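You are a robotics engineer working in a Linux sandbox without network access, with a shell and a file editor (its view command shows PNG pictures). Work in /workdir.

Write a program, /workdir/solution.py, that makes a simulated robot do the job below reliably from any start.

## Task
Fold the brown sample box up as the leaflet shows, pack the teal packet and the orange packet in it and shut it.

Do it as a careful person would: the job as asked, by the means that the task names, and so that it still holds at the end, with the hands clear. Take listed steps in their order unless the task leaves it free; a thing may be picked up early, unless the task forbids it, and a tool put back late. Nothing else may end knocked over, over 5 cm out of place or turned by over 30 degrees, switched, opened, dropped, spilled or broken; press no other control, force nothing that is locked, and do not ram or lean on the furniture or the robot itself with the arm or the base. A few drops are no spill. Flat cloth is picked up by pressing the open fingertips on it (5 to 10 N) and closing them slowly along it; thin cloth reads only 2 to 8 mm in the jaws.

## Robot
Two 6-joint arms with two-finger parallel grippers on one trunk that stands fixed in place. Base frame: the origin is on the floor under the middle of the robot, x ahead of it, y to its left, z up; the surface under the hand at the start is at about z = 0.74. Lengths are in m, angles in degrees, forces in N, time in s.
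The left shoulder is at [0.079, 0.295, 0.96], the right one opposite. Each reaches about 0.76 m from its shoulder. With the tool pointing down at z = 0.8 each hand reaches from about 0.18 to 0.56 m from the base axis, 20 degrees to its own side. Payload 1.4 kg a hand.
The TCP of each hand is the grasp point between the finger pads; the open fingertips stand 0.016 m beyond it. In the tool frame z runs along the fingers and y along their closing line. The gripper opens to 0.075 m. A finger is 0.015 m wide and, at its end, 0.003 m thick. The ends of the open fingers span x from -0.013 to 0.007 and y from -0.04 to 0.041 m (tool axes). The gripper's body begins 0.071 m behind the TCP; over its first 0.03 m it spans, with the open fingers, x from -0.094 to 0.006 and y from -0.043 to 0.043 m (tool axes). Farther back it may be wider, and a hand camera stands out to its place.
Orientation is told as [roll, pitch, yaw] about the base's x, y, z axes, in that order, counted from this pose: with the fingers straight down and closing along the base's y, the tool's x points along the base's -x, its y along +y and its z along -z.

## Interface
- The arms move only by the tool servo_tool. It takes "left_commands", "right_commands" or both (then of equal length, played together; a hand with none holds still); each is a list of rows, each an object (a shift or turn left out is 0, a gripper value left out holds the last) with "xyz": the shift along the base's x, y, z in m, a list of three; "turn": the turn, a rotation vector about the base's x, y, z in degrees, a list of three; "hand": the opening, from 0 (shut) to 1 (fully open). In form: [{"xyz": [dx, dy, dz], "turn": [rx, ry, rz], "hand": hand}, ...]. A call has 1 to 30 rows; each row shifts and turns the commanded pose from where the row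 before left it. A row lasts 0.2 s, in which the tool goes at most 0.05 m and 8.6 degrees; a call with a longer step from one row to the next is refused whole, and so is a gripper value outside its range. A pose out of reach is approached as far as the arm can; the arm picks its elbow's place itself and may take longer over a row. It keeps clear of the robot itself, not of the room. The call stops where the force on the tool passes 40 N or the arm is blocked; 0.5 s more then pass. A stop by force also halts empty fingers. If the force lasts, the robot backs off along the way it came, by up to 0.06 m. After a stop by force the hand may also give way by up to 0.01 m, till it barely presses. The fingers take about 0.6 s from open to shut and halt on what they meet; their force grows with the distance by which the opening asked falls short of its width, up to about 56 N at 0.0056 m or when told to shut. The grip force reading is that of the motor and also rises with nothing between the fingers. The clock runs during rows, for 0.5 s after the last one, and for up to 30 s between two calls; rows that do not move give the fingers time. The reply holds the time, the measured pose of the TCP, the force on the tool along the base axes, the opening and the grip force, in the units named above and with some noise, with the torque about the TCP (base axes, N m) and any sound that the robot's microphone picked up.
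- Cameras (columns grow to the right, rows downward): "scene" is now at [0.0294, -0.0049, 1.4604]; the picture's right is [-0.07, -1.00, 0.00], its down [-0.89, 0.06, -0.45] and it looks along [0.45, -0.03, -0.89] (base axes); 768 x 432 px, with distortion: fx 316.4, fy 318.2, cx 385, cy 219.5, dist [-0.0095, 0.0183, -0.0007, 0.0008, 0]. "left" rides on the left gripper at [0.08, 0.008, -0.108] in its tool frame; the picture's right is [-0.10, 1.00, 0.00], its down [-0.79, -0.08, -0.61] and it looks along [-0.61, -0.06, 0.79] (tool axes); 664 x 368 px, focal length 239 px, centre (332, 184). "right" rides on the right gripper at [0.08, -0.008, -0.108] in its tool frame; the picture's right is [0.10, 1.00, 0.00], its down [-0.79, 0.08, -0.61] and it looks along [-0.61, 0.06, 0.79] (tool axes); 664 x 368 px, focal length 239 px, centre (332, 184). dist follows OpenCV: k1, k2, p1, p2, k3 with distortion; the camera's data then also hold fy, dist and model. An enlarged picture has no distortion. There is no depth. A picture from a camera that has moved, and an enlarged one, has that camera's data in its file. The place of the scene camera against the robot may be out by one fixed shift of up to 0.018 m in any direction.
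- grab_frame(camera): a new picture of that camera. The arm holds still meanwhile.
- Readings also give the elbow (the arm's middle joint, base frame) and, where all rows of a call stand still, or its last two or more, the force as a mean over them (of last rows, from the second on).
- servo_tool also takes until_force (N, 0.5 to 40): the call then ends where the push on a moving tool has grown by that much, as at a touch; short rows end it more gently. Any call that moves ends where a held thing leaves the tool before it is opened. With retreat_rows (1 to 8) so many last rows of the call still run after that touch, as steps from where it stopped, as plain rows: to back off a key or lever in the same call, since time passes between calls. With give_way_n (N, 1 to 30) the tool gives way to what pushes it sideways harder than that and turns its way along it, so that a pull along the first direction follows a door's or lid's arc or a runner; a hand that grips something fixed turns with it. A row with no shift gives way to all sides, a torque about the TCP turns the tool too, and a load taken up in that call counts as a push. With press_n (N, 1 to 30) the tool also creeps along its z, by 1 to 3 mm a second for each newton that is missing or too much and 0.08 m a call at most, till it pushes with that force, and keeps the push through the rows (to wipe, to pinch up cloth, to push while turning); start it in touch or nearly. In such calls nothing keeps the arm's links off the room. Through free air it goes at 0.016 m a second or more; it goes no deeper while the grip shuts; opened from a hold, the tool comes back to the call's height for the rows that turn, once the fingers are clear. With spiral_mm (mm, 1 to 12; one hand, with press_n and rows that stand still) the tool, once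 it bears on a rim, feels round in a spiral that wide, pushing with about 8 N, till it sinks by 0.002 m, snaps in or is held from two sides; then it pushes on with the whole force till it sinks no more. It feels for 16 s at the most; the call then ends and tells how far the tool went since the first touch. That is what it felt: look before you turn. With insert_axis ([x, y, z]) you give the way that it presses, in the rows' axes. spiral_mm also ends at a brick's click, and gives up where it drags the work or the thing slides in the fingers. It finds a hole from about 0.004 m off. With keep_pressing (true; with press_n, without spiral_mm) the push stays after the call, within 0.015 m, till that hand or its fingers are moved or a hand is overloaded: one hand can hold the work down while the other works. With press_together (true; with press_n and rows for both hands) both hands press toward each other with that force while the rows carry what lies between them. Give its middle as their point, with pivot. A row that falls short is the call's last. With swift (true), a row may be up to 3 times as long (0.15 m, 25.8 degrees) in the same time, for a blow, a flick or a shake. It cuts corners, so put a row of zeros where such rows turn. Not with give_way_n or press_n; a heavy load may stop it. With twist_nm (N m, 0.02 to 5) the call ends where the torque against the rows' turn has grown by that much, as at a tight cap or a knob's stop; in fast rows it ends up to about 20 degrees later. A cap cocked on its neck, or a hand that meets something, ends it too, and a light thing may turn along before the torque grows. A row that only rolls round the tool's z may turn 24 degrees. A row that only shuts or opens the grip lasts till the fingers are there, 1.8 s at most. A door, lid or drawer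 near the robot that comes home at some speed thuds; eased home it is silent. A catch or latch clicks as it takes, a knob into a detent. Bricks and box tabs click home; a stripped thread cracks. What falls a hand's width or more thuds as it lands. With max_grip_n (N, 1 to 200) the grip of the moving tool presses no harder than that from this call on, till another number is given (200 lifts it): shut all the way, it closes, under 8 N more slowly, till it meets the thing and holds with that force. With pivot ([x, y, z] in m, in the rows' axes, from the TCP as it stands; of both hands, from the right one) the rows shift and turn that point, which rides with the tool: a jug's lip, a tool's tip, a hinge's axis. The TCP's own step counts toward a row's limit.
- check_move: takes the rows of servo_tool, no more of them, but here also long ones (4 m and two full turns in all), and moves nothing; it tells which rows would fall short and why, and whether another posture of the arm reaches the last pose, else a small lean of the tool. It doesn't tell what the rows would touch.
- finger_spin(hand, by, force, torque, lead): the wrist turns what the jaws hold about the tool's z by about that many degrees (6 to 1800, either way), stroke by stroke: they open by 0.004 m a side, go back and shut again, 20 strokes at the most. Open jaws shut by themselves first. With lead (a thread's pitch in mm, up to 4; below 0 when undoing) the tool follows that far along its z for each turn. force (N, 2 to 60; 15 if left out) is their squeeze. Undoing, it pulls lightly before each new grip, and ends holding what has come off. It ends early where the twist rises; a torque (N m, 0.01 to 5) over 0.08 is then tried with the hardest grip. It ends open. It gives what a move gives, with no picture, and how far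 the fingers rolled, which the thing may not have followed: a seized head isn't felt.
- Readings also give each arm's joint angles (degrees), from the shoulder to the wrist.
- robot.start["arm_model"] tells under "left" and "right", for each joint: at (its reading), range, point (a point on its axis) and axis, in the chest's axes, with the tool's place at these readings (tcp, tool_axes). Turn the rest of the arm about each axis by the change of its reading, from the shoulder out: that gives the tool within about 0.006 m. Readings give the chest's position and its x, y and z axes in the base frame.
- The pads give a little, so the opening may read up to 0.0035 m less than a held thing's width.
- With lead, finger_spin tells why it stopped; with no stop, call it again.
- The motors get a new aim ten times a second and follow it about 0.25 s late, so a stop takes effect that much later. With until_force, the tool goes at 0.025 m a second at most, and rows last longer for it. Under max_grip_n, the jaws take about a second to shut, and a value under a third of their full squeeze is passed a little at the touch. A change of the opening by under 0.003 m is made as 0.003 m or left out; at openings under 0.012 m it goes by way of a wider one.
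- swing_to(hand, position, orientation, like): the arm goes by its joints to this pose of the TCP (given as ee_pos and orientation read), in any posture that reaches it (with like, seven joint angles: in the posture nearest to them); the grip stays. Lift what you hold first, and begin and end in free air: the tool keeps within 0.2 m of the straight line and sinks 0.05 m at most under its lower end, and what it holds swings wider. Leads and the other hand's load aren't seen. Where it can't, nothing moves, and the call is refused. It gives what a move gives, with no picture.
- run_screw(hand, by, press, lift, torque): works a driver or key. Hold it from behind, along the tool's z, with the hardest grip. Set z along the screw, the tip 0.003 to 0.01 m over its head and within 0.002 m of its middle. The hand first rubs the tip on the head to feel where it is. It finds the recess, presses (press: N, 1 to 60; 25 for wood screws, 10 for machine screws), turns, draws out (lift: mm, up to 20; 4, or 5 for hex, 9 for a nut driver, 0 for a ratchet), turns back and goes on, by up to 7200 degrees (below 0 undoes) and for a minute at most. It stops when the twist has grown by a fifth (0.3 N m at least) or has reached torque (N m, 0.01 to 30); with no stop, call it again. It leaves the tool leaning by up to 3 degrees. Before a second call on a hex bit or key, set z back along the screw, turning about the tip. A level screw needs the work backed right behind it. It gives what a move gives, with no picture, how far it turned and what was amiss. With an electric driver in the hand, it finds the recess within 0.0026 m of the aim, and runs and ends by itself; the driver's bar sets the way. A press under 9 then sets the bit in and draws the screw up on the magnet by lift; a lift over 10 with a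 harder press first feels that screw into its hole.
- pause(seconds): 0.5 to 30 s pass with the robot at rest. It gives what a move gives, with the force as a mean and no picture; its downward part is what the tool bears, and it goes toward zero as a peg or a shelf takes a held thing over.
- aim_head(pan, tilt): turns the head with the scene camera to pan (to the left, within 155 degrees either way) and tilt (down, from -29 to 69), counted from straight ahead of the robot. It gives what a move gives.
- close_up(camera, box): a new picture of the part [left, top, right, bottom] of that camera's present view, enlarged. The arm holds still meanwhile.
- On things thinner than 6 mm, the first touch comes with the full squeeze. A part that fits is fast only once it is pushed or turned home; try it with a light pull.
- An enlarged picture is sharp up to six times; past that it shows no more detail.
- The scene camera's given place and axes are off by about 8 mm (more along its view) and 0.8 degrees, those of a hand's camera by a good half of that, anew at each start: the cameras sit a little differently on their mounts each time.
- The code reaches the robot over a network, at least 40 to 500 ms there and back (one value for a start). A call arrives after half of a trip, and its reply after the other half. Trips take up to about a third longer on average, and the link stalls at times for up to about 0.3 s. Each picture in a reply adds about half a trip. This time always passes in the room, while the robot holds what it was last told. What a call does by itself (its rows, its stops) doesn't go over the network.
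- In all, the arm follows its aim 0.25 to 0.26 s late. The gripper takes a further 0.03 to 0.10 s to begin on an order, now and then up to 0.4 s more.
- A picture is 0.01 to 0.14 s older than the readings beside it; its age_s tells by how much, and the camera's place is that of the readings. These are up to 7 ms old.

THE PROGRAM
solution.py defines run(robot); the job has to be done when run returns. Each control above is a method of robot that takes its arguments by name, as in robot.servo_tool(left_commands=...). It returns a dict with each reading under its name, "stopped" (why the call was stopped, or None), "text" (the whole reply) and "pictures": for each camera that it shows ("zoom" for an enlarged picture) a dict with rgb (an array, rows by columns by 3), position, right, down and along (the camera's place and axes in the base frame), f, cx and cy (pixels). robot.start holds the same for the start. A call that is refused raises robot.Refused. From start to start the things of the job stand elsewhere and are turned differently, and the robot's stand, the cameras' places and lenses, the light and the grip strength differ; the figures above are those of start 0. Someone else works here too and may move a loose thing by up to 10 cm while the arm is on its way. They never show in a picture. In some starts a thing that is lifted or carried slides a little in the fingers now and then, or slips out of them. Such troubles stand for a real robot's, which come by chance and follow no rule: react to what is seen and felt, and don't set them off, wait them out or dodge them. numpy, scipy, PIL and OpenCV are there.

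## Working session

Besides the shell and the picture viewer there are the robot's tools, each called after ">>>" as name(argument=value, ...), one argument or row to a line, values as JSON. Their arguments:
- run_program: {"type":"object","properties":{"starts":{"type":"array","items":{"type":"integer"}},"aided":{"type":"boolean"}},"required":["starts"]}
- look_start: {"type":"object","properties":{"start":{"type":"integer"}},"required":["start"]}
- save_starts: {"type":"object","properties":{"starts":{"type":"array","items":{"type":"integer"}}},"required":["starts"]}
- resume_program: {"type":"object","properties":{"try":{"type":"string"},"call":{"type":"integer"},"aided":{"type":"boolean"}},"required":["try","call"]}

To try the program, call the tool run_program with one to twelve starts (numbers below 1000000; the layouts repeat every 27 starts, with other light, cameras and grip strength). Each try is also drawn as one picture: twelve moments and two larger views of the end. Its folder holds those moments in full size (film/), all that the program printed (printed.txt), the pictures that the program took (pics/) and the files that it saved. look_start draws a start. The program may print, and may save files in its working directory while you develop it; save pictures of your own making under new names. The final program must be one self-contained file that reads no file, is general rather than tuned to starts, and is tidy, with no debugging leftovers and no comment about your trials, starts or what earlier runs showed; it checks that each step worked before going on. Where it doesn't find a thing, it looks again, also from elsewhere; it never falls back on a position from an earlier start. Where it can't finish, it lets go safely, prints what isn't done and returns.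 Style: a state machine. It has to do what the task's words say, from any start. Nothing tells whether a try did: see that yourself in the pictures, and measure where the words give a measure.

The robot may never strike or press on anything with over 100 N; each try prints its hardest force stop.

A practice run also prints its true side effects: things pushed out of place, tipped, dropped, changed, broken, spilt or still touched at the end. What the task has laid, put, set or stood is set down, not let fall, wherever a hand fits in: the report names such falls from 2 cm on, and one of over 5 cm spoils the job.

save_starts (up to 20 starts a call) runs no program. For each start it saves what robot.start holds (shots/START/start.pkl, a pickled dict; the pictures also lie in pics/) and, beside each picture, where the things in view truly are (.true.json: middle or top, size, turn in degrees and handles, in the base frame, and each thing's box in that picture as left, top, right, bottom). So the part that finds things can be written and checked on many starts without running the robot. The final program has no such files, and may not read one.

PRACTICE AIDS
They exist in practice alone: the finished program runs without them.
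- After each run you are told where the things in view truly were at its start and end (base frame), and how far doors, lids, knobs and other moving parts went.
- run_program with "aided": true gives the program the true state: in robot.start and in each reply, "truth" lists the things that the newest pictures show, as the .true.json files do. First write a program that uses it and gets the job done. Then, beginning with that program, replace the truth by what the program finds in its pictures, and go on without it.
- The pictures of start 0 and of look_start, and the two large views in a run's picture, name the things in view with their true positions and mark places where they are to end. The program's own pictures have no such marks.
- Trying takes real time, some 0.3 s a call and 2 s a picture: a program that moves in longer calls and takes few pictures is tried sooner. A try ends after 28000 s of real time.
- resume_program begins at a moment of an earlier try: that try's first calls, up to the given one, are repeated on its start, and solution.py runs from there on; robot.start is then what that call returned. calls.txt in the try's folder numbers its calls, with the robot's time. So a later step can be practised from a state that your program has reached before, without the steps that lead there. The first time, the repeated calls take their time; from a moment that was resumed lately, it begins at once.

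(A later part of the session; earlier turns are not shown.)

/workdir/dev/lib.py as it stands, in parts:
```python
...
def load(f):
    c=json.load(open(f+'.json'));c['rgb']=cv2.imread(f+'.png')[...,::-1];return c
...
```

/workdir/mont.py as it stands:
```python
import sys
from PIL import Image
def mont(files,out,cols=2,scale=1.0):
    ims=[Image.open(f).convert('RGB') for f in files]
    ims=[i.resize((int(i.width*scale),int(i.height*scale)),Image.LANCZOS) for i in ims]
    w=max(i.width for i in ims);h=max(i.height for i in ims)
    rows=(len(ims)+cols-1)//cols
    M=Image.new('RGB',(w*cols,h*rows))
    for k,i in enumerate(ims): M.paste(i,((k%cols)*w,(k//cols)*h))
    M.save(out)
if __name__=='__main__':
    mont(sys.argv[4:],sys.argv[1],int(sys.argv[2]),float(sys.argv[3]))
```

View /workdir/pics/m.png

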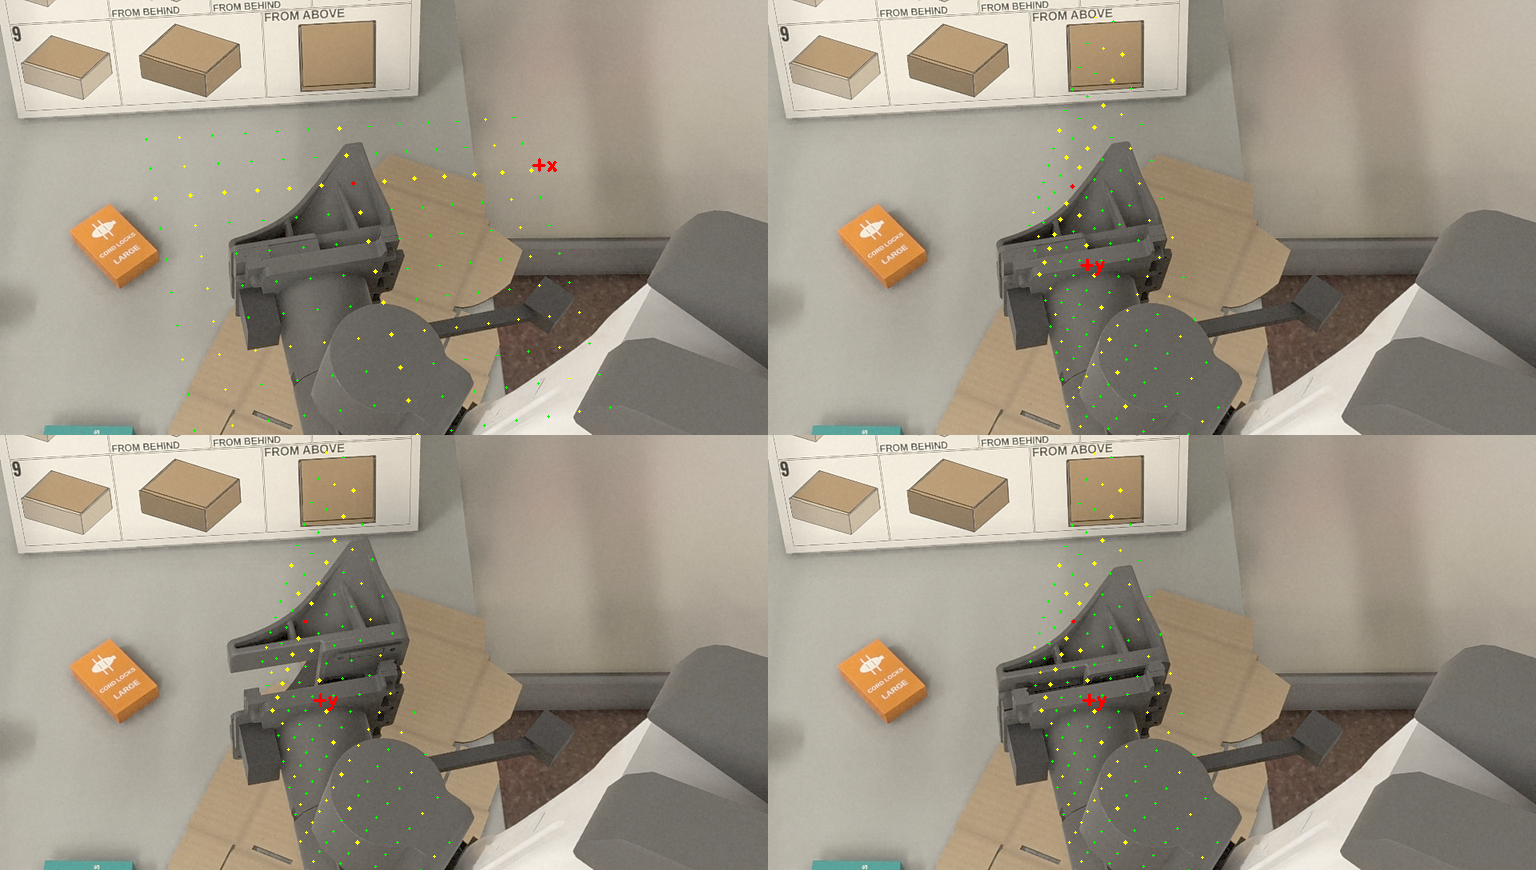

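```bash
cd /workdir; ls; ls src dev runs; cat src/a_head.py src/c_model.py
```

```text
dev
last.sh
mont.py
pics
runs
shots
solution.py
src
start0
dev:
dv.py
e1.py
e2.py
e3.py
e4.py
e5.py
e6.py
e7.py
e8.py
e9.py
lib.py
mk.sh
rect.py
tr.py
v4.py

runs:
002_start0
003_start0
004_start0
005_start0
006_start0
007_start0
008_start0
009_start0
010_start0
011_start0
013_start0
014_start0
015_start0
015_start16
015_start8
016_start0
017_start0
018_start0
019_start0
020_start0
021_start0
022_start0
022_start16
022_start8

src:
a_head.py
c_model.py
d_vision.py
import cv2
import numpy as np
from scipy.spatial.transform import Rotation

UP = np.array([0.0, 0.0, 1.0])
TABLE = 0.74
MM = 0.001


# ---------------------------------------------------------------- geometry

def unit(v):
    v = np.asarray(v, float)
    return v / np.linalg.norm(v)


def turn(axis, degrees):
    return Rotation.from_rotvec(unit(axis) * np.radians(degrees)).as_matrix()


def twist(vector):
    return Rotation.from_rotvec(vector).as_matrix()


def twist_of(R):
    return Rotation.from_matrix(R).as_rotvec()


def heading(v):
    return np.degrees(np.arctan2(v[1], v[0]))


def wrap(degrees):
    return (degrees + 180.0) % 360.0 - 180.0


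def axes(z, y):
    """Tool axes with the fingers along z, closing as nearly along y as can be."""
    z = unit(z)
    y = unit(y - z * (z @ np.asarray(y, float)))
    return np.column_stack([np.cross(y, z), y, z])


# ---------------------------------------------------------------- the carton

HALF = 1.5 * MM


class Panel:
    """One flat part of the blank. Its outline (mm) starts and ends at its hinge."""

    def __init__(self, parent, outward, outline):
        self.parent = parent
        self.outline = np.array([[x, y, 0.0] for x, y in outline]) * MM
        self.pivot = (self.outline[0] + self.outline[-1]) / 2
        self.outward = np.array([*outward, 0.0])
        self.axis = np.cross(self.outward, UP)
        hull = cv2.convexHull(np.float32(outline))[:, 0] * MM
        along = np.roll(hull, -1, 0) - hull
        self.normals = along[:, ::-1] * [1, -1] / np.linalg.norm(along, axis=1)[:, None]
        self.offsets = (self.normals * hull).sum(1)

    def covers(self, flat, rim=0.0):
        return (flat[:, :2] @ self.normals.T - self.offsets).max(1) < rim


def blank():
    """The blank with x to its right, y toward the lid and the middle of the base at the origin."""
    def even(half):
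        return half + [(-x, y) for x, y in half[::-1]]

    panels = {"base": Panel(None, (0, 0), even([(71.5, -61.5), (71.5, 61.5)]))}
    for s, tag in ((1, "+"), (-1, "-")):
        def sided(points):
            return [(s * x, y) for x, y in points]

        side = "side" + tag
        panels[side] = Panel("base", (s, 0), sided([(71.5, -58.3), (118.5, -58.3), (118.5, 58.3), (71.5, 58.3)]))
        panels["front ear" + tag] = Panel(side, (0, -1), sided(
            [(74.1, -58.3), (74.1, -117.6), (106.5, -117.6), (116.8, -98), (116.8, -58.3)]))
        panels["back ear" + tag] = Panel(side, (0, 1), sided(
            [(74.1, 58.3), (74.1, 114), (106.8, 114), (116.8, 94), (116.8, 58.3)]))
    panels["front"] = Panel("base", (0, -1), even([(72.6, -61.5), (72.6, -109.6)]))
    panels["top"] = Panel("front", (0, -1), even([(68.3, -109.6), (68.3, -116.5)]))
    panels["inner"] = Panel("top", (0, -1), even(
        [(65.3, -116.5), (65.3, -161.5), (56, -161.5), (54, -164.5), (23.5, -164.5), (21.5, -161.5)]))
    panels["back"] = Panel("base", (0, 1), even([(71.1, 61.5), (71.1, 109.6)]))
    panels["lid"] = Panel("back", (0, 1), even([(67.2, 109.6), (67.2, 222.7)]))
    panels["flap"] = Panel("lid", (0, 1), even([(61.5, 222.7), (50.6, 262.3)]))
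    for s, tag in ((1, "+"), (-1, "-")):
        panels["wing" + tag] = Panel("lid", (s, 0), [(s * x, y) for x, y in [
            (67.2, 115.8), (74.2, 117.4), (83.2, 123.4), (93.3, 136.4), (106.5, 160.5), (106.5, 200.7), (67.2, 216)]])
    return panels


PANELS = blank()
NAMES = list(PANELS)
HINGES = NAMES[1:]
SLOTS = [np.array([[s * 20.7, -57, 0], [s * 57, -57, 0], [s * 57, -52.4, 0], [s * 20.7, -52.4, 0]]) * MM
         for s in (1, -1)]


def carried_by(name):
    """The panel and all that hangs on it."""
    found = [name]
    for other in NAMES:
        if PANELS[other].parent in found:
            found.append(other)
    return found


class Carton:
    """Where the base lies and how far (degrees) each crease is folded."""

    def __init__(self, centre, R, angles=None):
        self.centre, self.R = np.array(centre, float), np.array(R, float)
        self.angles = {name: 0.0 for name in HINGES}
        self.angles.update(angles or {})

    @classmethod
    def lying(cls, x, y, yaw, angles=None):
        return cls([x, y, TABLE + HALF], turn(UP, yaw), angles)

    @property
    def yaw(self):
        return heading(self.R[:, 0])

    def with_angles(self, angles):
        return Carton(self.centre, self.R, {**self.angles, **angles})

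    def moved(self, R, shift):
        """The carton after the rigid motion p -> R p + shift."""
        return Carton(R @ self.centre + shift, R @ self.R, self.angles)

    def at(self, x, y, z=0.0):
        return self.centre + self.R @ np.array([x, y, z]) * MM

    def frames(self):
        """For each panel the motion (R, shift) that takes flat places to the room."""
        frames = {"base": (self.R, self.centre)}
        for name in HINGES:
            panel = PANELS[name]
            R, shift = frames[panel.parent]
            bent = R @ twist(panel.axis * np.radians(self.angles[name]))
            frames[name] = bent, shift + (R - bent) @ panel.pivot
        return frames

    def on(self, name, x, y, z=0.0):
        """The place in the room of a point (mm) given on the flat blank."""
        R, shift = self.frames()[name]
        return shift + R @ np.array([x, y, z]) * MM

    def corners(self, names=NAMES):
        frames = self.frames()
        return np.vstack([PANELS[n].outline @ frames[n][0].T + frames[n][1] for n in names])
```

```bash
cd /workdir; cat src/d_vision.py; cat dev/dv.py; cat dev/lib.py
```

```text
# ---------------------------------------------------------------- seeing

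def edge_marks(spacing=7 * MM):
    """Points along the blank's edges: panel, place, direction, outward normal, hinge or -1."""
    marks = []

    def add(index, a, b, inside, hinge=-1, skip=()):
        length = np.linalg.norm(b - a)
        along = (b - a) / length
        out = np.cross(along, UP)
        out *= np.sign(out @ ((a + b) / 2 - inside))
        count = int(round(length / spacing))
        for k in range(count):
            p = a + (b - a) * (k + 0.5) / count
            if not any(child.covers((p + out * MM)[None])[0] for child in skip):
                marks.append((index, p, along, out, hinge))

    for index, (name, panel) in enumerate(PANELS.items()):
        children = [p for p in PANELS.values() if p.parent == name]
        middle = panel.outline.mean(0)
        for a, b in zip(panel.outline, panel.outline[1:]):
            if name != "base":
                add(index, a, b, middle, skip=children)
        if name != "base":
            add(index, panel.outline[-1], panel.outline[0], middle, index)
    for slot in SLOTS:
        for a, b in ((slot[0], slot[1]), (slot[2], slot[3])):
            add(0, a, b, (a + b) - slot.mean(0))
    return [np.array(column) for column in zip(*marks)]


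MARK_PANEL, MARK_PLACE, MARK_ALONG, MARK_OUT, MARK_HINGE = edge_marks()
MARK_PARENT = np.array([NAMES.index(PANELS[NAMES[i]].parent or "base") for i in MARK_PANEL])
MOVED_BY = np.array([[NAMES[i] in carried_by(name) for name in HINGES] for i in MARK_PANEL])


def step(x, at, width):
    return 0.5 + 0.5 * np.tanh((x - at) / width)


def tints(rgb, blur=0.8):
    """Log brightness, red over green and green over blue."""
    logs = np.log(cv2.GaussianBlur(np.float32(rgb), (0, 0), blur) + 4.0)
    return np.dstack([logs.mean(2), logs[..., 0] - logs[..., 1], logs[..., 1] - logs[..., 2]])


class View:
    """A picture with its camera; R holds the camera's right, down and along as columns."""

    def __init__(self, picture, cast=(0.0, 0.05)):
        self.rgb = np.asarray(picture["rgb"])
        self.position = np.array(picture["position"], float)
        self.R = np.column_stack([picture["right"], picture["down"], picture["along"]])
        self.R = Rotation.from_matrix(self.R).as_matrix()
        self.f = np.array([picture["f"], picture.get("fy", picture["f"])], float)
        self.middle = np.array([picture["cx"], picture["cy"]], float) - 0.5
        self.size = np.array(self.rgb.shape[1::-1])
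        if "dist" in picture:
            K = np.array([[self.f[0], 0, self.middle[0]], [0, self.f[1], self.middle[1]], [0, 0, 1]])
            self.rgb = cv2.undistort(self.rgb, K, np.array(picture["dist"], float))
        self.tint = tints(self.rgb) - np.float32([0, *cast])
        red, yellow = cv2.GaussianBlur(self.tint[..., 1:], (0, 0), 0.8).transpose(2, 0, 1)
        self.card = np.float32(step(yellow, 0.2, 0.07) * step(red, 0.06, 0.05) * (1 - step(red, 0.6, 0.08)))
        self.layers = np.dstack([self.tint, self.card])

    def project(self, points):
        local = (np.atleast_2d(points) - self.position) @ self.R
        depth = np.maximum(local[:, 2], 1e-3)
        return self.middle + self.f * local[:, :2] / depth[:, None], local[:, 2]

    def rays(self, pixels):
        pixels = np.atleast_2d(pixels)
        return np.column_stack([(pixels - self.middle) / self.f, np.ones(len(pixels))]) @ self.R.T

    def onto(self, pixels, height):
        rays = self.rays(pixels)
        return self.position + rays * ((height - self.position[2]) / rays[:, 2])[:, None]

    def shows(self, pixels, rim=3):
        return ((pixels > rim) & (pixels < self.size - 1 - rim)).all(-1)

    def read(self, layer, pixels):
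        flat = np.float32(pixels).reshape(len(pixels), -1, 2)
        values = cv2.remap(layer, flat[..., 0], flat[..., 1], cv2.INTER_LINEAR, borderMode=cv2.BORDER_REPLICATE)
        return values.reshape(pixels.shape[:-1] + layer.shape[2:])


def first_hits(frames, eye, rays, skip=None, rim=0.0):
    """How far along each ray (1 = its full length) it first meets a panel."""
    nearest = np.full(len(rays), np.inf)
    for index, name in enumerate(NAMES):
        R, shift = frames[name]
        start, way = (eye - shift) @ R, rays @ R
        reach = -start[2] / np.where(np.abs(way[:, 2]) < 1e-9, 1e-9, way[:, 2])
        hit = (reach > 0) & PANELS[name].covers(start + way * reach[:, None], rim)
        if skip is not None:
            hit &= (skip != index).all(0)
        nearest = np.where(hit, np.minimum(nearest, reach), nearest)
    return nearest


class Outline:
    """The edges of a carton that a view should show, with how each should look."""

    def __init__(self, carton, view, wanted=None):
        frames = carton.frames()
        Rs = np.array([frames[n][0] for n in NAMES])
        R, shift = Rs[MARK_PANEL], np.array([frames[n][1] for n in NAMES])[MARK_PANEL]
        place = np.einsum("nij,nj->ni", R, MARK_PLACE) + shift
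        bend = np.array([0.0] + [carton.angles[n] for n in HINGES])[MARK_PANEL]
        crease = MARK_HINGE >= 0
        pixels, depth = view.project(place)
        keep = view.shows(pixels) & (depth > 0.03) & (~crease | (bend > 25))
        if wanted is not None:
            keep &= wanted
        ids = np.flatnonzero(keep)
        skip = np.array([MARK_PANEL[ids], np.where(crease[ids], MARK_PARENT[ids], -1)])
        lifted = place[ids] - view.position
        ids = ids[first_hits(frames, view.position, lifted, skip, 1.2 * MM) > 1 - 2.5 * MM / depth[ids]]

        R, place, pixels, crease = R[ids], place[ids], pixels[ids], crease[ids]
        along, out = np.einsum("nij,nj->ni", R, MARK_ALONG[ids]), np.einsum("nij,nj->ni", R, MARK_OUT[ids])
        sight = view.position - place
        face = R[:, :, 2] * np.sign((R[:, :, 2] * sight).sum(1))[:, None]
        tangent = view.project(place + along * MM)[0] - pixels
        scale = view.f[0] * MM / depth[ids]
        self.length = np.linalg.norm(tangent, axis=1)
        tangent /= self.length[:, None] + 1e-9
        normal = tangent[:, ::-1] * [1, -1]

        def across(offset):
            return ((view.project(place + offset)[0] - pixels) * normal).sum(1)

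        normal *= np.where(across(out * MM) < 0, -1, 1)[:, None]
        near, far = across(face * HALF), across(-face * HALF)
        beyond = view.rays(pixels + normal * (np.maximum(4 * scale, 3))[:, None])
        self.free = np.isinf(first_hits(frames, view.position, beyond, rim=MM))
        self.inner = np.where(crease & self.free, 1.5 * scale, near)
        self.outer = np.where(crease, self.inner, np.maximum(near, far))
        self.weight = np.where(crease & ~self.free, 0.4, 1.0) * np.minimum(self.length / scale * 1.5, 1)
        self.ids, self.place, self.pixels, self.depth = ids, place, pixels, depth[ids]
        self.tangent, self.normal, self.scale, self.frames = tangent, normal, scale, frames

    def likeness(self, view, offsets):
        """How much (0 to 1) the picture looks like each edge, when shifted across itself by the offsets."""
        def strip(shift):
            across = (offsets[None] + shift[:, None])[..., None, None] * self.normal[:, None, None]
            sideways = np.array([-1.0, -0.5, 0.0, 0.5, 1.0])[:, None] * (self.tangent * np.minimum(
                2.5 * self.length, 6)[:, None])[:, None, None]
            return view.read(view.layers, self.pixels[:, None, None] + across + sideways).mean(2)

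        def contrast(a, b):
            change = np.linalg.norm((a - b)[..., :3] * [1, 1.5, 1.5], axis=-1)
            return change ** 2 / (change ** 2 + 0.2 ** 2)

        inside, outside = strip(self.inner - 3), strip(self.outer + 3)
        edge = (contrast(strip(self.inner - 1), strip(self.inner + 1))
                + contrast(strip(self.outer - 1), strip(self.outer + 1))) / 2
        card = np.maximum(inside[..., 3], 0.15)
        return card * np.where(self.free[:, None], (0.15 + 0.85 * edge) * (1 - 0.85 * outside[..., 3]),
                               edge * (0.5 + 0.5 * outside[..., 3]))

    def pull(self, view, reach):
        """For each edge the shift (pixels) to its likeliest place within about reach, and the trust in it."""
        count = int(np.ceil(2.5 * reach / 0.75))
        offsets = np.arange(-count, count + 1) * 0.75
        like = self.likeness(view, offsets)
        shown = view.shows(self.pixels[:, None] + offsets[None, :, None] * self.normal[:, None])
        odds = like ** 3 * shown * np.exp(-0.5 * (offsets / reach) ** 2)
        total = odds.sum(1) + 1e-9
        shift = odds @ offsets / total
        spread = odds @ offsets ** 2 / total - shift ** 2
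        return shift, self.weight * total / (total + 0.1) * reach ** 2 / (reach ** 2 + spread)

    def slopes(self, view):
        """Pixels across each edge per metre that its point moves in the room."""
        local = (self.place - view.position) @ view.R
        g = self.normal * view.f / self.depth[:, None]
        return np.column_stack([g, -(g * local[:, :2]).sum(1) / self.depth]) @ view.R.T


def refine(carton, views, doubt, reaches=(8, 6, 4, 3, 2, 1.5, 1.5)):
    """Fit the carton's edges to the views.

    doubt gives the standard error of the first guess: "shift" (m) and "turn" (degrees) along
    the room's axes, and degrees under a crease's name. Returns the carton and the errors left.
    """
    sigma = np.concatenate([np.broadcast_to(doubt.get("shift", 0.0), 3),
                            np.radians(np.broadcast_to(doubt.get("turn", 0.0), 3)),
                            np.radians([doubt.get(n, 0.0) for n in HINGES])]) + 1e-7
    first, state, spread = carton, np.zeros(len(sigma)), sigma
    for reach in reaches:
        H, g = np.diag(sigma ** -2.0), -state / sigma ** 2
        for view in views:
            outline = Outline(carton, view)
            if not len(outline.ids):
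                continue
            shift, trust = outline.pull(view, reach)
            slope = outline.slopes(view)
            J = [slope, np.cross(outline.place - carton.centre, slope)]
            for k, name in enumerate(HINGES):
                R, origin = outline.frames[name]
                way = np.cross(R @ PANELS[name].axis, outline.place - origin - R @ PANELS[name].pivot)
                J.append(((way * slope).sum(1) * MOVED_BY[outline.ids, k])[:, None])
            J = np.hstack(J)
            weight = trust / (2.0 + 0.3 * reach ** 2)
            H += J.T @ (J * weight[:, None])
            g += J.T @ (shift * weight)
        state = state + np.linalg.solve(H, g)
        spread = np.sqrt(np.diag(np.linalg.inv(H)))
        carton = Carton(first.centre + state[:3], twist(state[3:6]) @ first.R,
                        {n: first.angles[n] + np.degrees(a) for n, a in zip(HINGES, state[6:])})
    return carton, {"shift": spread[:3], "turn": np.degrees(spread[3:6]), **dict(zip(HINGES, np.degrees(spread[6:])))}


def agreement(carton, views, slack=1.5, names=None):
    """The mean likeness of the edges that should show, and their number."""
    wanted = None if names is None else np.isin(MARK_PANEL, [NAMES.index(n) for n in names])
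    total = count = 0.0
    for view in views:
        outline = Outline(carton, view, wanted)
        if len(outline.ids):
            like = outline.likeness(view, np.linspace(-slack, slack, 1 + 2 * int(np.ceil(slack)))).max(1)
            total += like @ outline.weight
            count += outline.weight.sum()
    return total / (count + 1e-6), count

"""offline helpers"""
import pickle,json,glob,sys,time
for f in sorted(glob.glob('/workdir/src/[a-d]_*.py')): exec(compile(open(f).read(),f,'exec'))
np.set_printoptions(precision=4,suppress=True,linewidth=200)
TN={'side+':'right side','side-':'left side','front ear+':'right front ear','front ear-':'left front ear','back ear+':'right back ear','back ear-':'left back ear','front':'front wall','top':'wall top','inner':'inner wall','back':'back wall','lid':'lid','flap':'lid flap','wing+':'right lid wing','wing-':'left lid wing'}
def draw(carton,view,col=(0,255,0),im=None,k=1):
    if im is None: im=cv2.resize(view.rgb[...,::-1].copy(),None,fx=k,fy=k)
    o=Outline(carton,view)
    for p,n,t,a,b,fr in zip(o.pixels,o.normal,o.tangent,o.inner,o.outer,o.free):
        for d in {a,b}:
            q=(p+n*d+.5)*k-.5
            cv2.line(im,tuple(np.int32((q-t*1.5)*16)),tuple(np.int32((q+t*1.5)*16)),col if fr else (255,255,0),1,cv2.LINE_AA,4)
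    return im
def mont(ims,cols,f='/workdir/pics/m.png',size=None):
    size=size or ims[0].shape[1::-1]
    ims=[cv2.resize(i,size,interpolation=cv2.INTER_AREA) for i in ims];ims+=[np.zeros_like(ims[0])]*(-len(ims)%cols)
    cv2.imwrite(f,np.vstack([np.hstack(ims[k:k+cols]) for k in range(0,len(ims),cols)]))
def loadpic(f):
    c=json.load(open(f+'.json'));c['rgb']=cv2.imread(f+'.png')[...,::-1].copy();return c
import numpy as np, cv2, pickle, json
from scipy.spatial.transform import Rotation as Rot
np.set_printoptions(precision=4,suppress=True,linewidth=200)
R0=np.diag([-1.,1,-1])
def rpy(r,p,y): return Rot.from_euler('xyz',[r,p,y],degrees=True).as_matrix()@R0
def to_rpy(R): return Rot.from_matrix(R@R0).as_euler('xyz',degrees=True)
def rot(axis,deg):
    a=np.array(axis,float); return Rot.from_rotvec(a/np.linalg.norm(a)*np.radians(deg)).as_matrix()
def unit(v):
    v=np.array(v,float); return v/np.linalg.norm(v)
def frame(z,x=None,y=None):
    z=unit(z)
    if x is not None:
        x=unit(np.array(x,float)-z*(z@np.array(x,float))); y=np.cross(z,x)
    else:
        y=unit(np.array(y,float)-z*(z@np.array(y,float))); x=np.cross(y,z)
    return np.column_stack([x,y,z])
LO=np.array([-148,-88,2,-88,-88,-118.]);HI=np.array([173,118,175,88,88,118.])
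def ik(hand,p,R):
    """joint angles (azimuth, shoulder, elbow, wrist pitch, wrist side, roll); None when too far"""
    W=np.array(p)+R@np.array([-.044,0,-.16625])-np.array([.06,.3 if hand=='left' else -.3,.96])
    az=np.arctan2(W[1],W[0]); e=np.array([np.cos(az),np.sin(az),0]); n=np.array([-e[1],e[0],0])
    z=R[:,2]; side=np.arcsin(np.clip(z@n,-1,1)); a3=np.arctan2(z[2],z@e)
    if a3>np.pi/2: a3-=2*np.pi
    r=W@e-.02-.074*np.cos(a3); h=W[2]-.074*np.sin(a3)
    d=np.hypot(r,h); L1,L2=.264,.25225
    if d>L1+L2: return None
    a1=np.arctan2(h,r)+np.arccos(np.clip((L1*L1+d*d-L2*L2)/(2*L1*d),-1,1))
    a2=np.arctan2(h-L1*np.sin(a1),r-L1*np.cos(a1))
    q2=90-np.degrees(a1); q4=103.755-q2-np.degrees(a2); q5=90-q2-q4-np.degrees(a3)
    x0=e*np.sin(a3)-np.array([0,0,1.])*np.cos(a3); y0=np.cross(z,x0)
    roll=np.degrees(np.arctan2(R[:,0]@y0,R[:,0]@x0))
    return np.array([np.degrees(az),q2,q4,q5,np.degrees(side),roll])
def margin(hand,p,R):
    q=ik(hand,p,R)
    if q is None: return -99
    return min((q-LO).min(),(HI-q).min(),q[2]-14)
class Bot:
    def __init__(s,robot,cmd=None):
        s.robot=robot; s.r=robot.start
        s.cmd={h:s.pose(h) for h in('left','right')}
        s.truth={}
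        s.note(robot.start)
    def note(s,r):
        if 'left_ee_pos' in r: s.r=r
        for o in r.get('truth',[]): s.truth[o['name'].replace('brown sample box ','')]=o
        return r
    def pose(s,h): return np.array(s.r[h+'_ee_pos']),rpy(*s.r[h+'_orientation'])
    def rows(s,h,path,v,w):
        p,R=s.cmd[h]; out=[]
        for wp in path:
            p1,R1=np.array(wp[0],float),(R if wp[1] is None else wp[1]); g=wp[2] if len(wp)>2 else None
            rv=Rot.from_matrix(R1@R.T).as_rotvec(degrees=True)
            n=max(1,int(np.ceil(max(np.linalg.norm(p1-p)/v,np.linalg.norm(rv)/w))))
            for k in range(n):
                row={'xyz':((p1-p)/n).tolist(),'turn':(rv/n).tolist()}
                if g is not None: row['hand']=g
                out.append(row)
            p,R=p1,R1
        s.cmd[h]=(p,R); return out
    def go(s,left=None,right=None,v=.03,w=7,**o):
        rows={h:s.rows(h,pa,v,w) for h,pa in(('left',left),('right',right)) if pa}
        n=max(map(len,rows.values()))
        for h in rows: rows[h]+=[{'xyz':[0,0,0]}]*(n-len(rows[h]))
        for k in range(0,n,30):
            r=s.note(s.robot.servo_tool(**{h+'_commands':x[k:k+30] for h,x in rows.items()},**o))
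            if r['stopped'] or 'out of reach' in r['text']:
                print('STOPPED',r['stopped'],[l for l in r['text'].split('\n') if 'out of reach' in l])
                for h in rows: s.cmd[h]=s.pose(h)
                break
        return r
    def show(s,tag,hands=('left','right')):
        for h in hands:
            p,R=s.pose(h);cp,cR=s.cmd[h]
            print(f"{tag} t={s.r['time_s']} {h[0]} p={p} err={((p-cp)*1000).round(1)} rerr={Rot.from_matrix(R@cR.T).as_rotvec(degrees=True).round(1)} F={s.r[h+'_contact_force']} w={s.r[h+'_gripper_width']} g={s.r[h+'_grip_force']}")
    def angles(s):
        b=s.truth.get('brown sample box',{})
        print('   box',b.get('centre'),b.get('yaw'),b.get('tilt'),{''.join(w[0] for w in n.split()):round(o['now']) for n,o in sorted(s.truth.items()) if 'now' in o})
    def pic(s,c): return s.note(s.robot.grab_frame(camera=c))['pictures'][c]
    def zoom(s,c,box): return s.note(s.robot.close_up(camera=c,box=[int(x) for x in box]))['pictures']['zoom']
def proj(pic,P):
    d=np.atleast_2d(P)-np.array(pic['position']);z=d@pic['along']
    return np.c_[pic['cx']+pic['f']*(d@pic['right'])/z,pic['cy']+pic.get('fy',pic['f'])*(d@pic['down'])/z]
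def boxframe(b):
    o=b.truth['brown sample box'];y=np.radians(o['yaw'])
    B=np.array([[np.cos(y),-np.sin(y),0],[np.sin(y),np.cos(y),0],[0,0,1]]);c=np.array(o['centre']);c[2]=.74
    return c,B
def tip(P,R): return np.array(P)-.016*R[:,2]
def fk(hand,q):
    az,q2,q4,q5,side,roll=np.radians(q)
    e=np.array([np.cos(az),np.sin(az),0]); n=np.array([-e[1],e[0],0]); up=np.array([0,0,1.])
    d=lambda a:e*np.cos(a)+up*np.sin(a)
    a1=np.pi/2-q2; a2=np.radians(103.755)-q2-q4; a3=np.pi/2-q2-q4-q5
    W=np.array([.06,.3 if hand=='left' else -.3,.96])+.02*e+.264*d(a1)+.25225*d(a2)+.074*d(a3)
    z=d(a3)*np.cos(side)+n*np.sin(side); x0=d(a3-np.pi/2); y0=np.cross(z,x0)
    x=x0*np.cos(roll)+y0*np.sin(roll); R=np.column_stack([x,np.cross(z,x),z])
    return W+R@np.array([.044,0,.16625]),R
def jpath(b,h,p,R,g=None,n=None):
    q0=ik(h,*b.cmd[h]);q1=ik(h,p,R)
    n=n or max(1,int(np.ceil(np.abs(q1-q0).max()/6)))
    return [(*fk(h,q0+(q1-q0)*k/n),g) for k in range(1,n+1)]
def load(f):
    c=json.load(open(f+'.json'));c['rgb']=cv2.imread(f+'.png')[...,::-1];return c
def pinch_pose(H,a,d0,ang,r,beta,flip,s=0.):
    """tool pose that pinches a panel folded by ang about axis a through H, with the tips r from the hinge"""
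    a=unit(a);d=rot(a,ang)@d0;n=np.cross(a,d);b=np.radians(beta)
    R=frame(-d*np.cos(b)+a*np.sin(b),y=n*flip)
    return H+a*s+d*r-.016*R[:,2],R
def best_pinch(h,H,a,d0,angs,r,betas=range(-40,41,10),s=0.):
    c=[(min(margin(h,*pinch_pose(H,a,d0,x,r,be,f,s)) for x in angs)-.1*abs(be),be,f) for be in betas for f in(1,-1)]
    return max(c)
def part(b,n):
    o=b.truth[n];return np.array(o['pivot']),unit(o['axis']),o['now']
def orient(h,P,z,y):
    """of the two hand turns with fingers along z and closing along y, the one farther from the joint limits"""
    Rs=[frame(z,y=s*np.array(y,float)) for s in(1,-1)]
    R=max(Rs,key=lambda R:margin(h,tip(P,R),R))
    if margin(h,tip(P,R),R)<3: print('POOR',h,P,ik(h,tip(P,R),R))
    return R
```

View /workdir/start0/pics/000_scene.png

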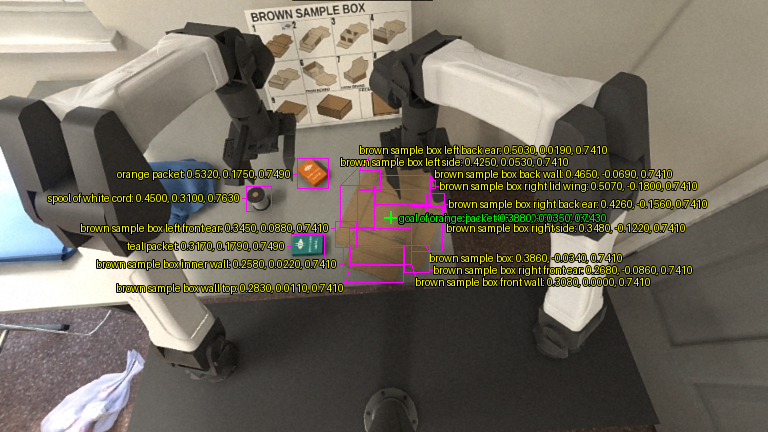

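```bash
cd /workdir; ls pics | head -50; cat dev/e6.py; cat /tmp/t2.py; cat dev/e9.py; cat last.sh; python -c "
import json
t=json.load(open('start0/pics/000_scene.true.json')) if __import__('os').path.exists('start0/pics/000_scene.true.json') else None
print(t)"; ls shots/0 shots/0/pics
```

```text
m.png
m2.png
from lib import *
def plan(h,c,rng,n):
    out=[]
    while len(out)<n:
        q=np.array([rng.uniform(0,50)*(1 if h=='right' else -1),rng.uniform(10,80),rng.uniform(40,150),rng.uniform(-70,80),rng.uniform(-65,65),rng.uniform(-110,110)])
        p,R=fk(h,q)
        cam=p+R@[.08,0,-.108];al=R@[-.61,0,.79]
        body=[p+R@v for v in([.0,.04,.016],[0,-.04,.016],[-.1,.05,-.07],[-.1,-.05,-.07],[.1,0,-.1],[-.044,0,-.17])]
        if min(x[2] for x in body)<.785 or p[2]>.87 or max(x[0] for x in body)>.62 or abs(p[1]-c[1])>.15: continue
        d=R.T@(c-cam)
        if unit(d)@unit([-.25,0,.95])<.92 or np.linalg.norm(d)>.3: continue
        if min(margin(h,p+[0,0,dz],R) for dz in(0,.06))<4: continue
        out.append(q)
    out.sort(key=lambda q:q[5])
    return out
def run(robot):
    b=Bot(robot);c,B=boxframe(b);rng=np.random.default_rng(1);log=[]
    tr=dict(b.truth)
    b.go(left=[([.3,.42,.95],R0,1.)],right=[([.3,-.42,.95],R0,1.)])
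    for h in('left','right'):
        for k,q in enumerate(plan(h,c,rng,22)):
            p,R=fk(h,q)
            if k: b.go(**{h:[(b.cmd[h][0]+[0,0,.04],None)]})
            b.go(**{h:jpath(b,h,p+[0,0,.04],R)+[(p,R)]})
            if k%3==2: b.go(**{h:[(p+[0,0,.015],R)]})
            pic=b.pic(h);log.append((h,b.cmd[h],b.pose(h),pic,b.r[h+'_joint angles']))
        b.go(**{h:[(b.cmd[h][0]+[0,0,.04],None)]});b.go(**{h:jpath(b,h,[.3,.42 if h=='left' else -.42,.95],R0)})
    robot.aim_head(pan=0,tilt=60);sc=b.pic('scene');u=proj(sc,c+B@[0,.05,0])[0]
    z=b.zoom('scene',[u[0]-160,u[1]-90,u[0]+160,u[1]+90])
    pickle.dump((tr,log,sc,z,b.truth),open('cal.pkl','wb'))
exec(open('/workdir/dev/dv.py').read())
sys.path.insert(0,'/workdir/dev');import lib
from scipy.optimize import least_squares
F=pickle.load(open('/tmp/fits.pkl','rb'))
def grav(h,q):
    az,q2,q4,q5,side,roll=np.radians(q)
    a1=np.pi/2-q2; a2=np.radians(103.755)-q2-q4; a3=np.pi/2-q2-q4-q5
    w=np.cos(a3)*np.cos(side)
    return np.cos(a1),np.cos(a2),np.cos(a3),w,np.sin(a3)*np.sin(side)
for s in (0,8,16):
    tr,log,sc,z,te=pickle.load(open(f'/workdir/runs/022_start{s}/cal.pkl','rb'))
    c0,B0,res=F[s]
    for h in('left','right'):
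        D=[]
        for l,r in zip(log,res):
            if l[0]!=h or r[2][0]<.33: continue
            v=View(l[3]);p,R=l[2];q=lib.ik(h,p,R);pf,Rf=lib.fk(h,q)
            D.append((q,R.T@(v.position-p),R.T@v.R,v.R.T@(r[0]-v.position),v.R.T@r[1],lib.ik(h,*l[1])))
        def resid(x,sag,ret=False):
            out=[]
            for q,mp,mR,bp,bR,qc in D:
                c1,c2,c3,w,sd=grav(h,q)
                dq=x[:6].copy()
                if sag: dq+=np.array([0,x[15]*c1+x[16]*c2,x[17]*c2+x[18]*w,x[19]*w,x[20]*sd,0])
                p,R=lib.fk(h,q+dq)
                cp=p+R@(mp+x[6:9]*MM);cR=R@twist(np.radians(x[9:12]))@mR
                B=turn(UP,x[14])@B0;c=c0+[x[12]*MM,x[13]*MM,0]
                Rm=cR@bR@B.T
                tipw=p+R@[0,0,.016]
                e=cp+cR@bp+Rm@(tipw-c)-tipw
                out.append(np.r_[e/MM,np.degrees(twist_of(Rm))*3])
            out=np.array(out)
            if ret: return out
            return np.r_[out.ravel(),x[:6]/3,x[6:9]/4,x[9:12]/.6,x[12:15]/.3,x[15:]/2]
        o=resid(np.zeros(21),0,True);print(s,h,len(D),'raw rms',np.sqrt((o**2).mean(0)).round(1))
        for sag in(0,1):
            x=least_squares(resid,np.zeros(21),args=(sag,),loss='soft_l1',f_scale=2).x;o=resid(x,sag,True)
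            print('   sag',sag,'rms',np.sqrt((o**2).mean(0)).round(1),'dq',x[:6].round(2),'mount',x[6:12].round(1),'box',x[12:15].round(1),x[15:].round(2) if sag else '')
from lib import *
def run(robot):
    b=Bot(robot)
    def t(r): print('>>',r['stopped'],'|',[l for l in r['text'].split('\n') if not l.startswith(('left_','right_','chest','head','time_s'))],r['left_ee_pos'],r['left_orientation'],r['left_joint angles'])
    t(b.go(left=[([.3,.45,1.0],R0,1.)]))
    t(b.go(left=[([.3,.45,1.04],R0,1.),([.3,.45,1.1],R0,1.),([.3,.40,.9],R0,1.)]))
    t(robot.servo_tool(left_commands=[{'xyz':[0,0,-.04]}]*2))
    t(robot.servo_tool(left_commands=[{'xyz':[0,0,-.04]}]*2))
    t(robot.servo_tool(left_commands=[{'xyz':[.04,0,0]}]*9+[{'xyz':[-.04,0,0]}]*9))
    t(robot.swing_to(hand='left',position=[.35,.3,.92],orientation=[0,0,0]))
    t(robot.servo_tool(left_commands=[{'xyz':[0,0,0]}]*2))

#!/bin/bash
# montage of the newest run's own pictures: last.sh cols scale [first] [last]
cd /workdir; d=$(ls -d runs/*/ | tail -1); fs=$(ls $d/pics/*.png | grep -v /000_ | sed -n "${3:-1},${4:-100}p"); echo $fs | tr ' ' '\n' | xargs -n1 basename | tr '\n' ' '; python3 mont.py pics/m.png $1 $2 $fs
None
shots/0:
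pics
start.pkl

shots/0/pics:
000_left.json
000_left.png
000_left.true.json
000_right.json
000_right.png
000_right.true.json
000_scene.json
000_scene.png
000_scene.true.json
```

```bash
cd /workdir; ls runs/002_start0/pics runs/003_start0/pics | head -40; python mont.py pics/m.png 5 0.5 $(for i in $(seq 0 26); do echo shots/$i/pics/000_scene.png; done); python - <<'E'
import json
t=json.load(open('/workdir/shots/0/pics/000_scene.true.json'))
for o in (t if isinstance(t,list) else t.get('things',t)): print(o)
E
```

```text
runs/002_start0/pics:
000_left.json
000_left.png
000_right.json
000_right.png
000_scene.json
000_scene.png
003_scene.json
003_scene.png
004_zoom.json
004_zoom.png

runs/003_start0/pics:
000_left.json
000_left.png
000_right.json
000_right.png
000_scene.json
000_scene.png
003_zoom.json
003_zoom.png
004_zoom.json
004_zoom.png
005_zoom.json
005_zoom.png
006_zoom.json
006_zoom.png
008_zoom.json
008_zoom.png
009_zoom.json
009_zoom.png
010_zoom.json
010_zoom.png
{'name': 'brown sample box', 'centre': [0.386, -0.034, 0.741], 'size': [0.143, 0.123, 0.003], 'yaw': -114.0, 'tilt': 0, 'foot_top_z': [0.74, 0.743], 'box': [357, 189, 425, 245]}
{'name': 'teal packet', 'centre': [0.317, 0.179, 0.749], 'size': [0.048, 0.075, 0.018], 'yaw': -1.0, 'tilt': 0, 'foot_top_z': [0.74, 0.758], 'box': [291, 234, 324, 257]}
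{'name': 'brown sample box inside', 'top': [0.388, -0.035, 0.743], 'size': [0.116, 0.086], 'yaw': -114.0}
{'name': 'orange packet', 'centre': [0.532, 0.175, 0.749], 'size': [0.048, 0.075, 0.018], 'yaw': -48.0, 'tilt': 0, 'foot_top_z': [0.74, 0.758], 'box': [297, 158, 328, 188]}
{'name': 'brown sample box right side', 'centre': [0.348, -0.122, 0.741], 'moves': 'turns', 'axis': [-0.91, 0.4, 0.0], 'pivot': [0.358, -0.1, 0.741], 'now': -0.0, 'shut_open': [90.0, 0.0], 'box': [411, 206, 442, 251]}
{'name': 'brown sample box right front ear', 'centre': [0.268, -0.086, 0.741], 'handles': [[0.249, -0.073, 0.741]], 'moves': 'turns', 'axis': [0.4, 0.91, 0.0], 'pivot': [0.294, -0.099, 0.741], 'now': -0.0, 'shut_open': [90.0, 0.0], 'box': [404, 245, 429, 272]}
{'name': 'spool of white cord', 'centre': [0.45, 0.31, 0.763], 'size': [0.046, 0.046, 0.046], 'yaw': 180.0, 'tilt': 0, 'foot_top_z': [0.74, 0.786], 'box': [246, 186, 271, 211]}
{'name': 'brown sample box front wall', 'centre': [0.308, 0.0, 0.741], 'moves': 'turns', 'axis': [0.4, 0.91, 0.0], 'pivot': [0.33, -0.009, 0.741], 'now': -0.0, 'shut_open': [90.0, 0.0], 'box': [349, 228, 411, 264]}
{'name': 'brown sample box wall top', 'centre': [0.283, 0.011, 0.741], 'moves': 'turns', 'axis': [0.4, 0.91, 0.0], 'pivot': [0.286, 0.01, 0.741], 'now': -0.0, 'shut_open': [90.0, 0.0], 'box': [350, 245, 403, 265]}
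{'name': 'brown sample box right back ear', 'centre': [0.426, -0.156, 0.741], 'handles': [[0.446, -0.16, 0.741]], 'moves': 'turns', 'axis': [-0.4, -0.91, 0.0], 'pivot': [0.401, -0.146, 0.741], 'now': 0.0, 'shut_open': [90.0, 0.0], 'box': [426, 193, 444, 211]}
{'name': 'brown sample box inner wall', 'centre': [0.258, 0.022, 0.741], 'handles': [[0.244, 0.029, 0.741]], 'moves': 'turns', 'axis': [0.4, 0.91, 0.0], 'pivot': [0.28, 0.013, 0.741], 'now': 0.0, 'shut_open': [90.0, 0.0], 'box': [343, 247, 403, 282]}
{'name': 'brown sample box left front ear', 'centre': [0.345, 0.088, 0.741], 'handles': [[0.32, 0.089, 0.741]], 'moves': 'turns', 'axis': [0.4, 0.91, 0.0], 'pivot': [0.372, 0.077, 0.741], 'now': -0.0, 'shut_open': [90.0, 0.0], 'box': [335, 221, 356, 247]}
{'name': 'brown sample box back wall', 'centre': [0.465, -0.069, 0.741], 'moves': 'turns', 'axis': [-0.4, -0.91, 0.0], 'pivot': [0.443, -0.059, 0.741], 'now': -0.0, 'shut_open': [90.0, 0.0], 'box': [375, 175, 430, 204]}
{'name': 'brown sample box left side', 'centre': [0.425, 0.053, 0.741], 'moves': 'turns', 'axis': [0.91, -0.4, 0.0], 'pivot': [0.415, 0.031, 0.741], 'now': -0.0, 'shut_open': [90.0, 0.0], 'box': [340, 185, 374, 227]}
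{'name': 'brown sample box left back ear', 'centre': [0.503, 0.019, 0.741], 'handles': [[0.518, 0.002, 0.741]], 'moves': 'turns', 'axis': [-0.4, -0.91, 0.0], 'pivot': [0.479, 0.03, 0.741], 'now': 0.0, 'shut_open': [90.0, 0.0], 'box': [359, 170, 380, 190]}
{'name': 'brown sample box right lid wing', 'centre': [0.507, -0.18, 0.741], 'handles': [[0.511, -0.198, 0.741]], 'moves': 'turns', 'axis': [-0.91, 0.4, 0.0], 'pivot': [0.512, -0.163, 0.741], 'now': 0.0, 'shut_open': [90.0, 0.0], 'box': [429, 180, 435, 188]}
```

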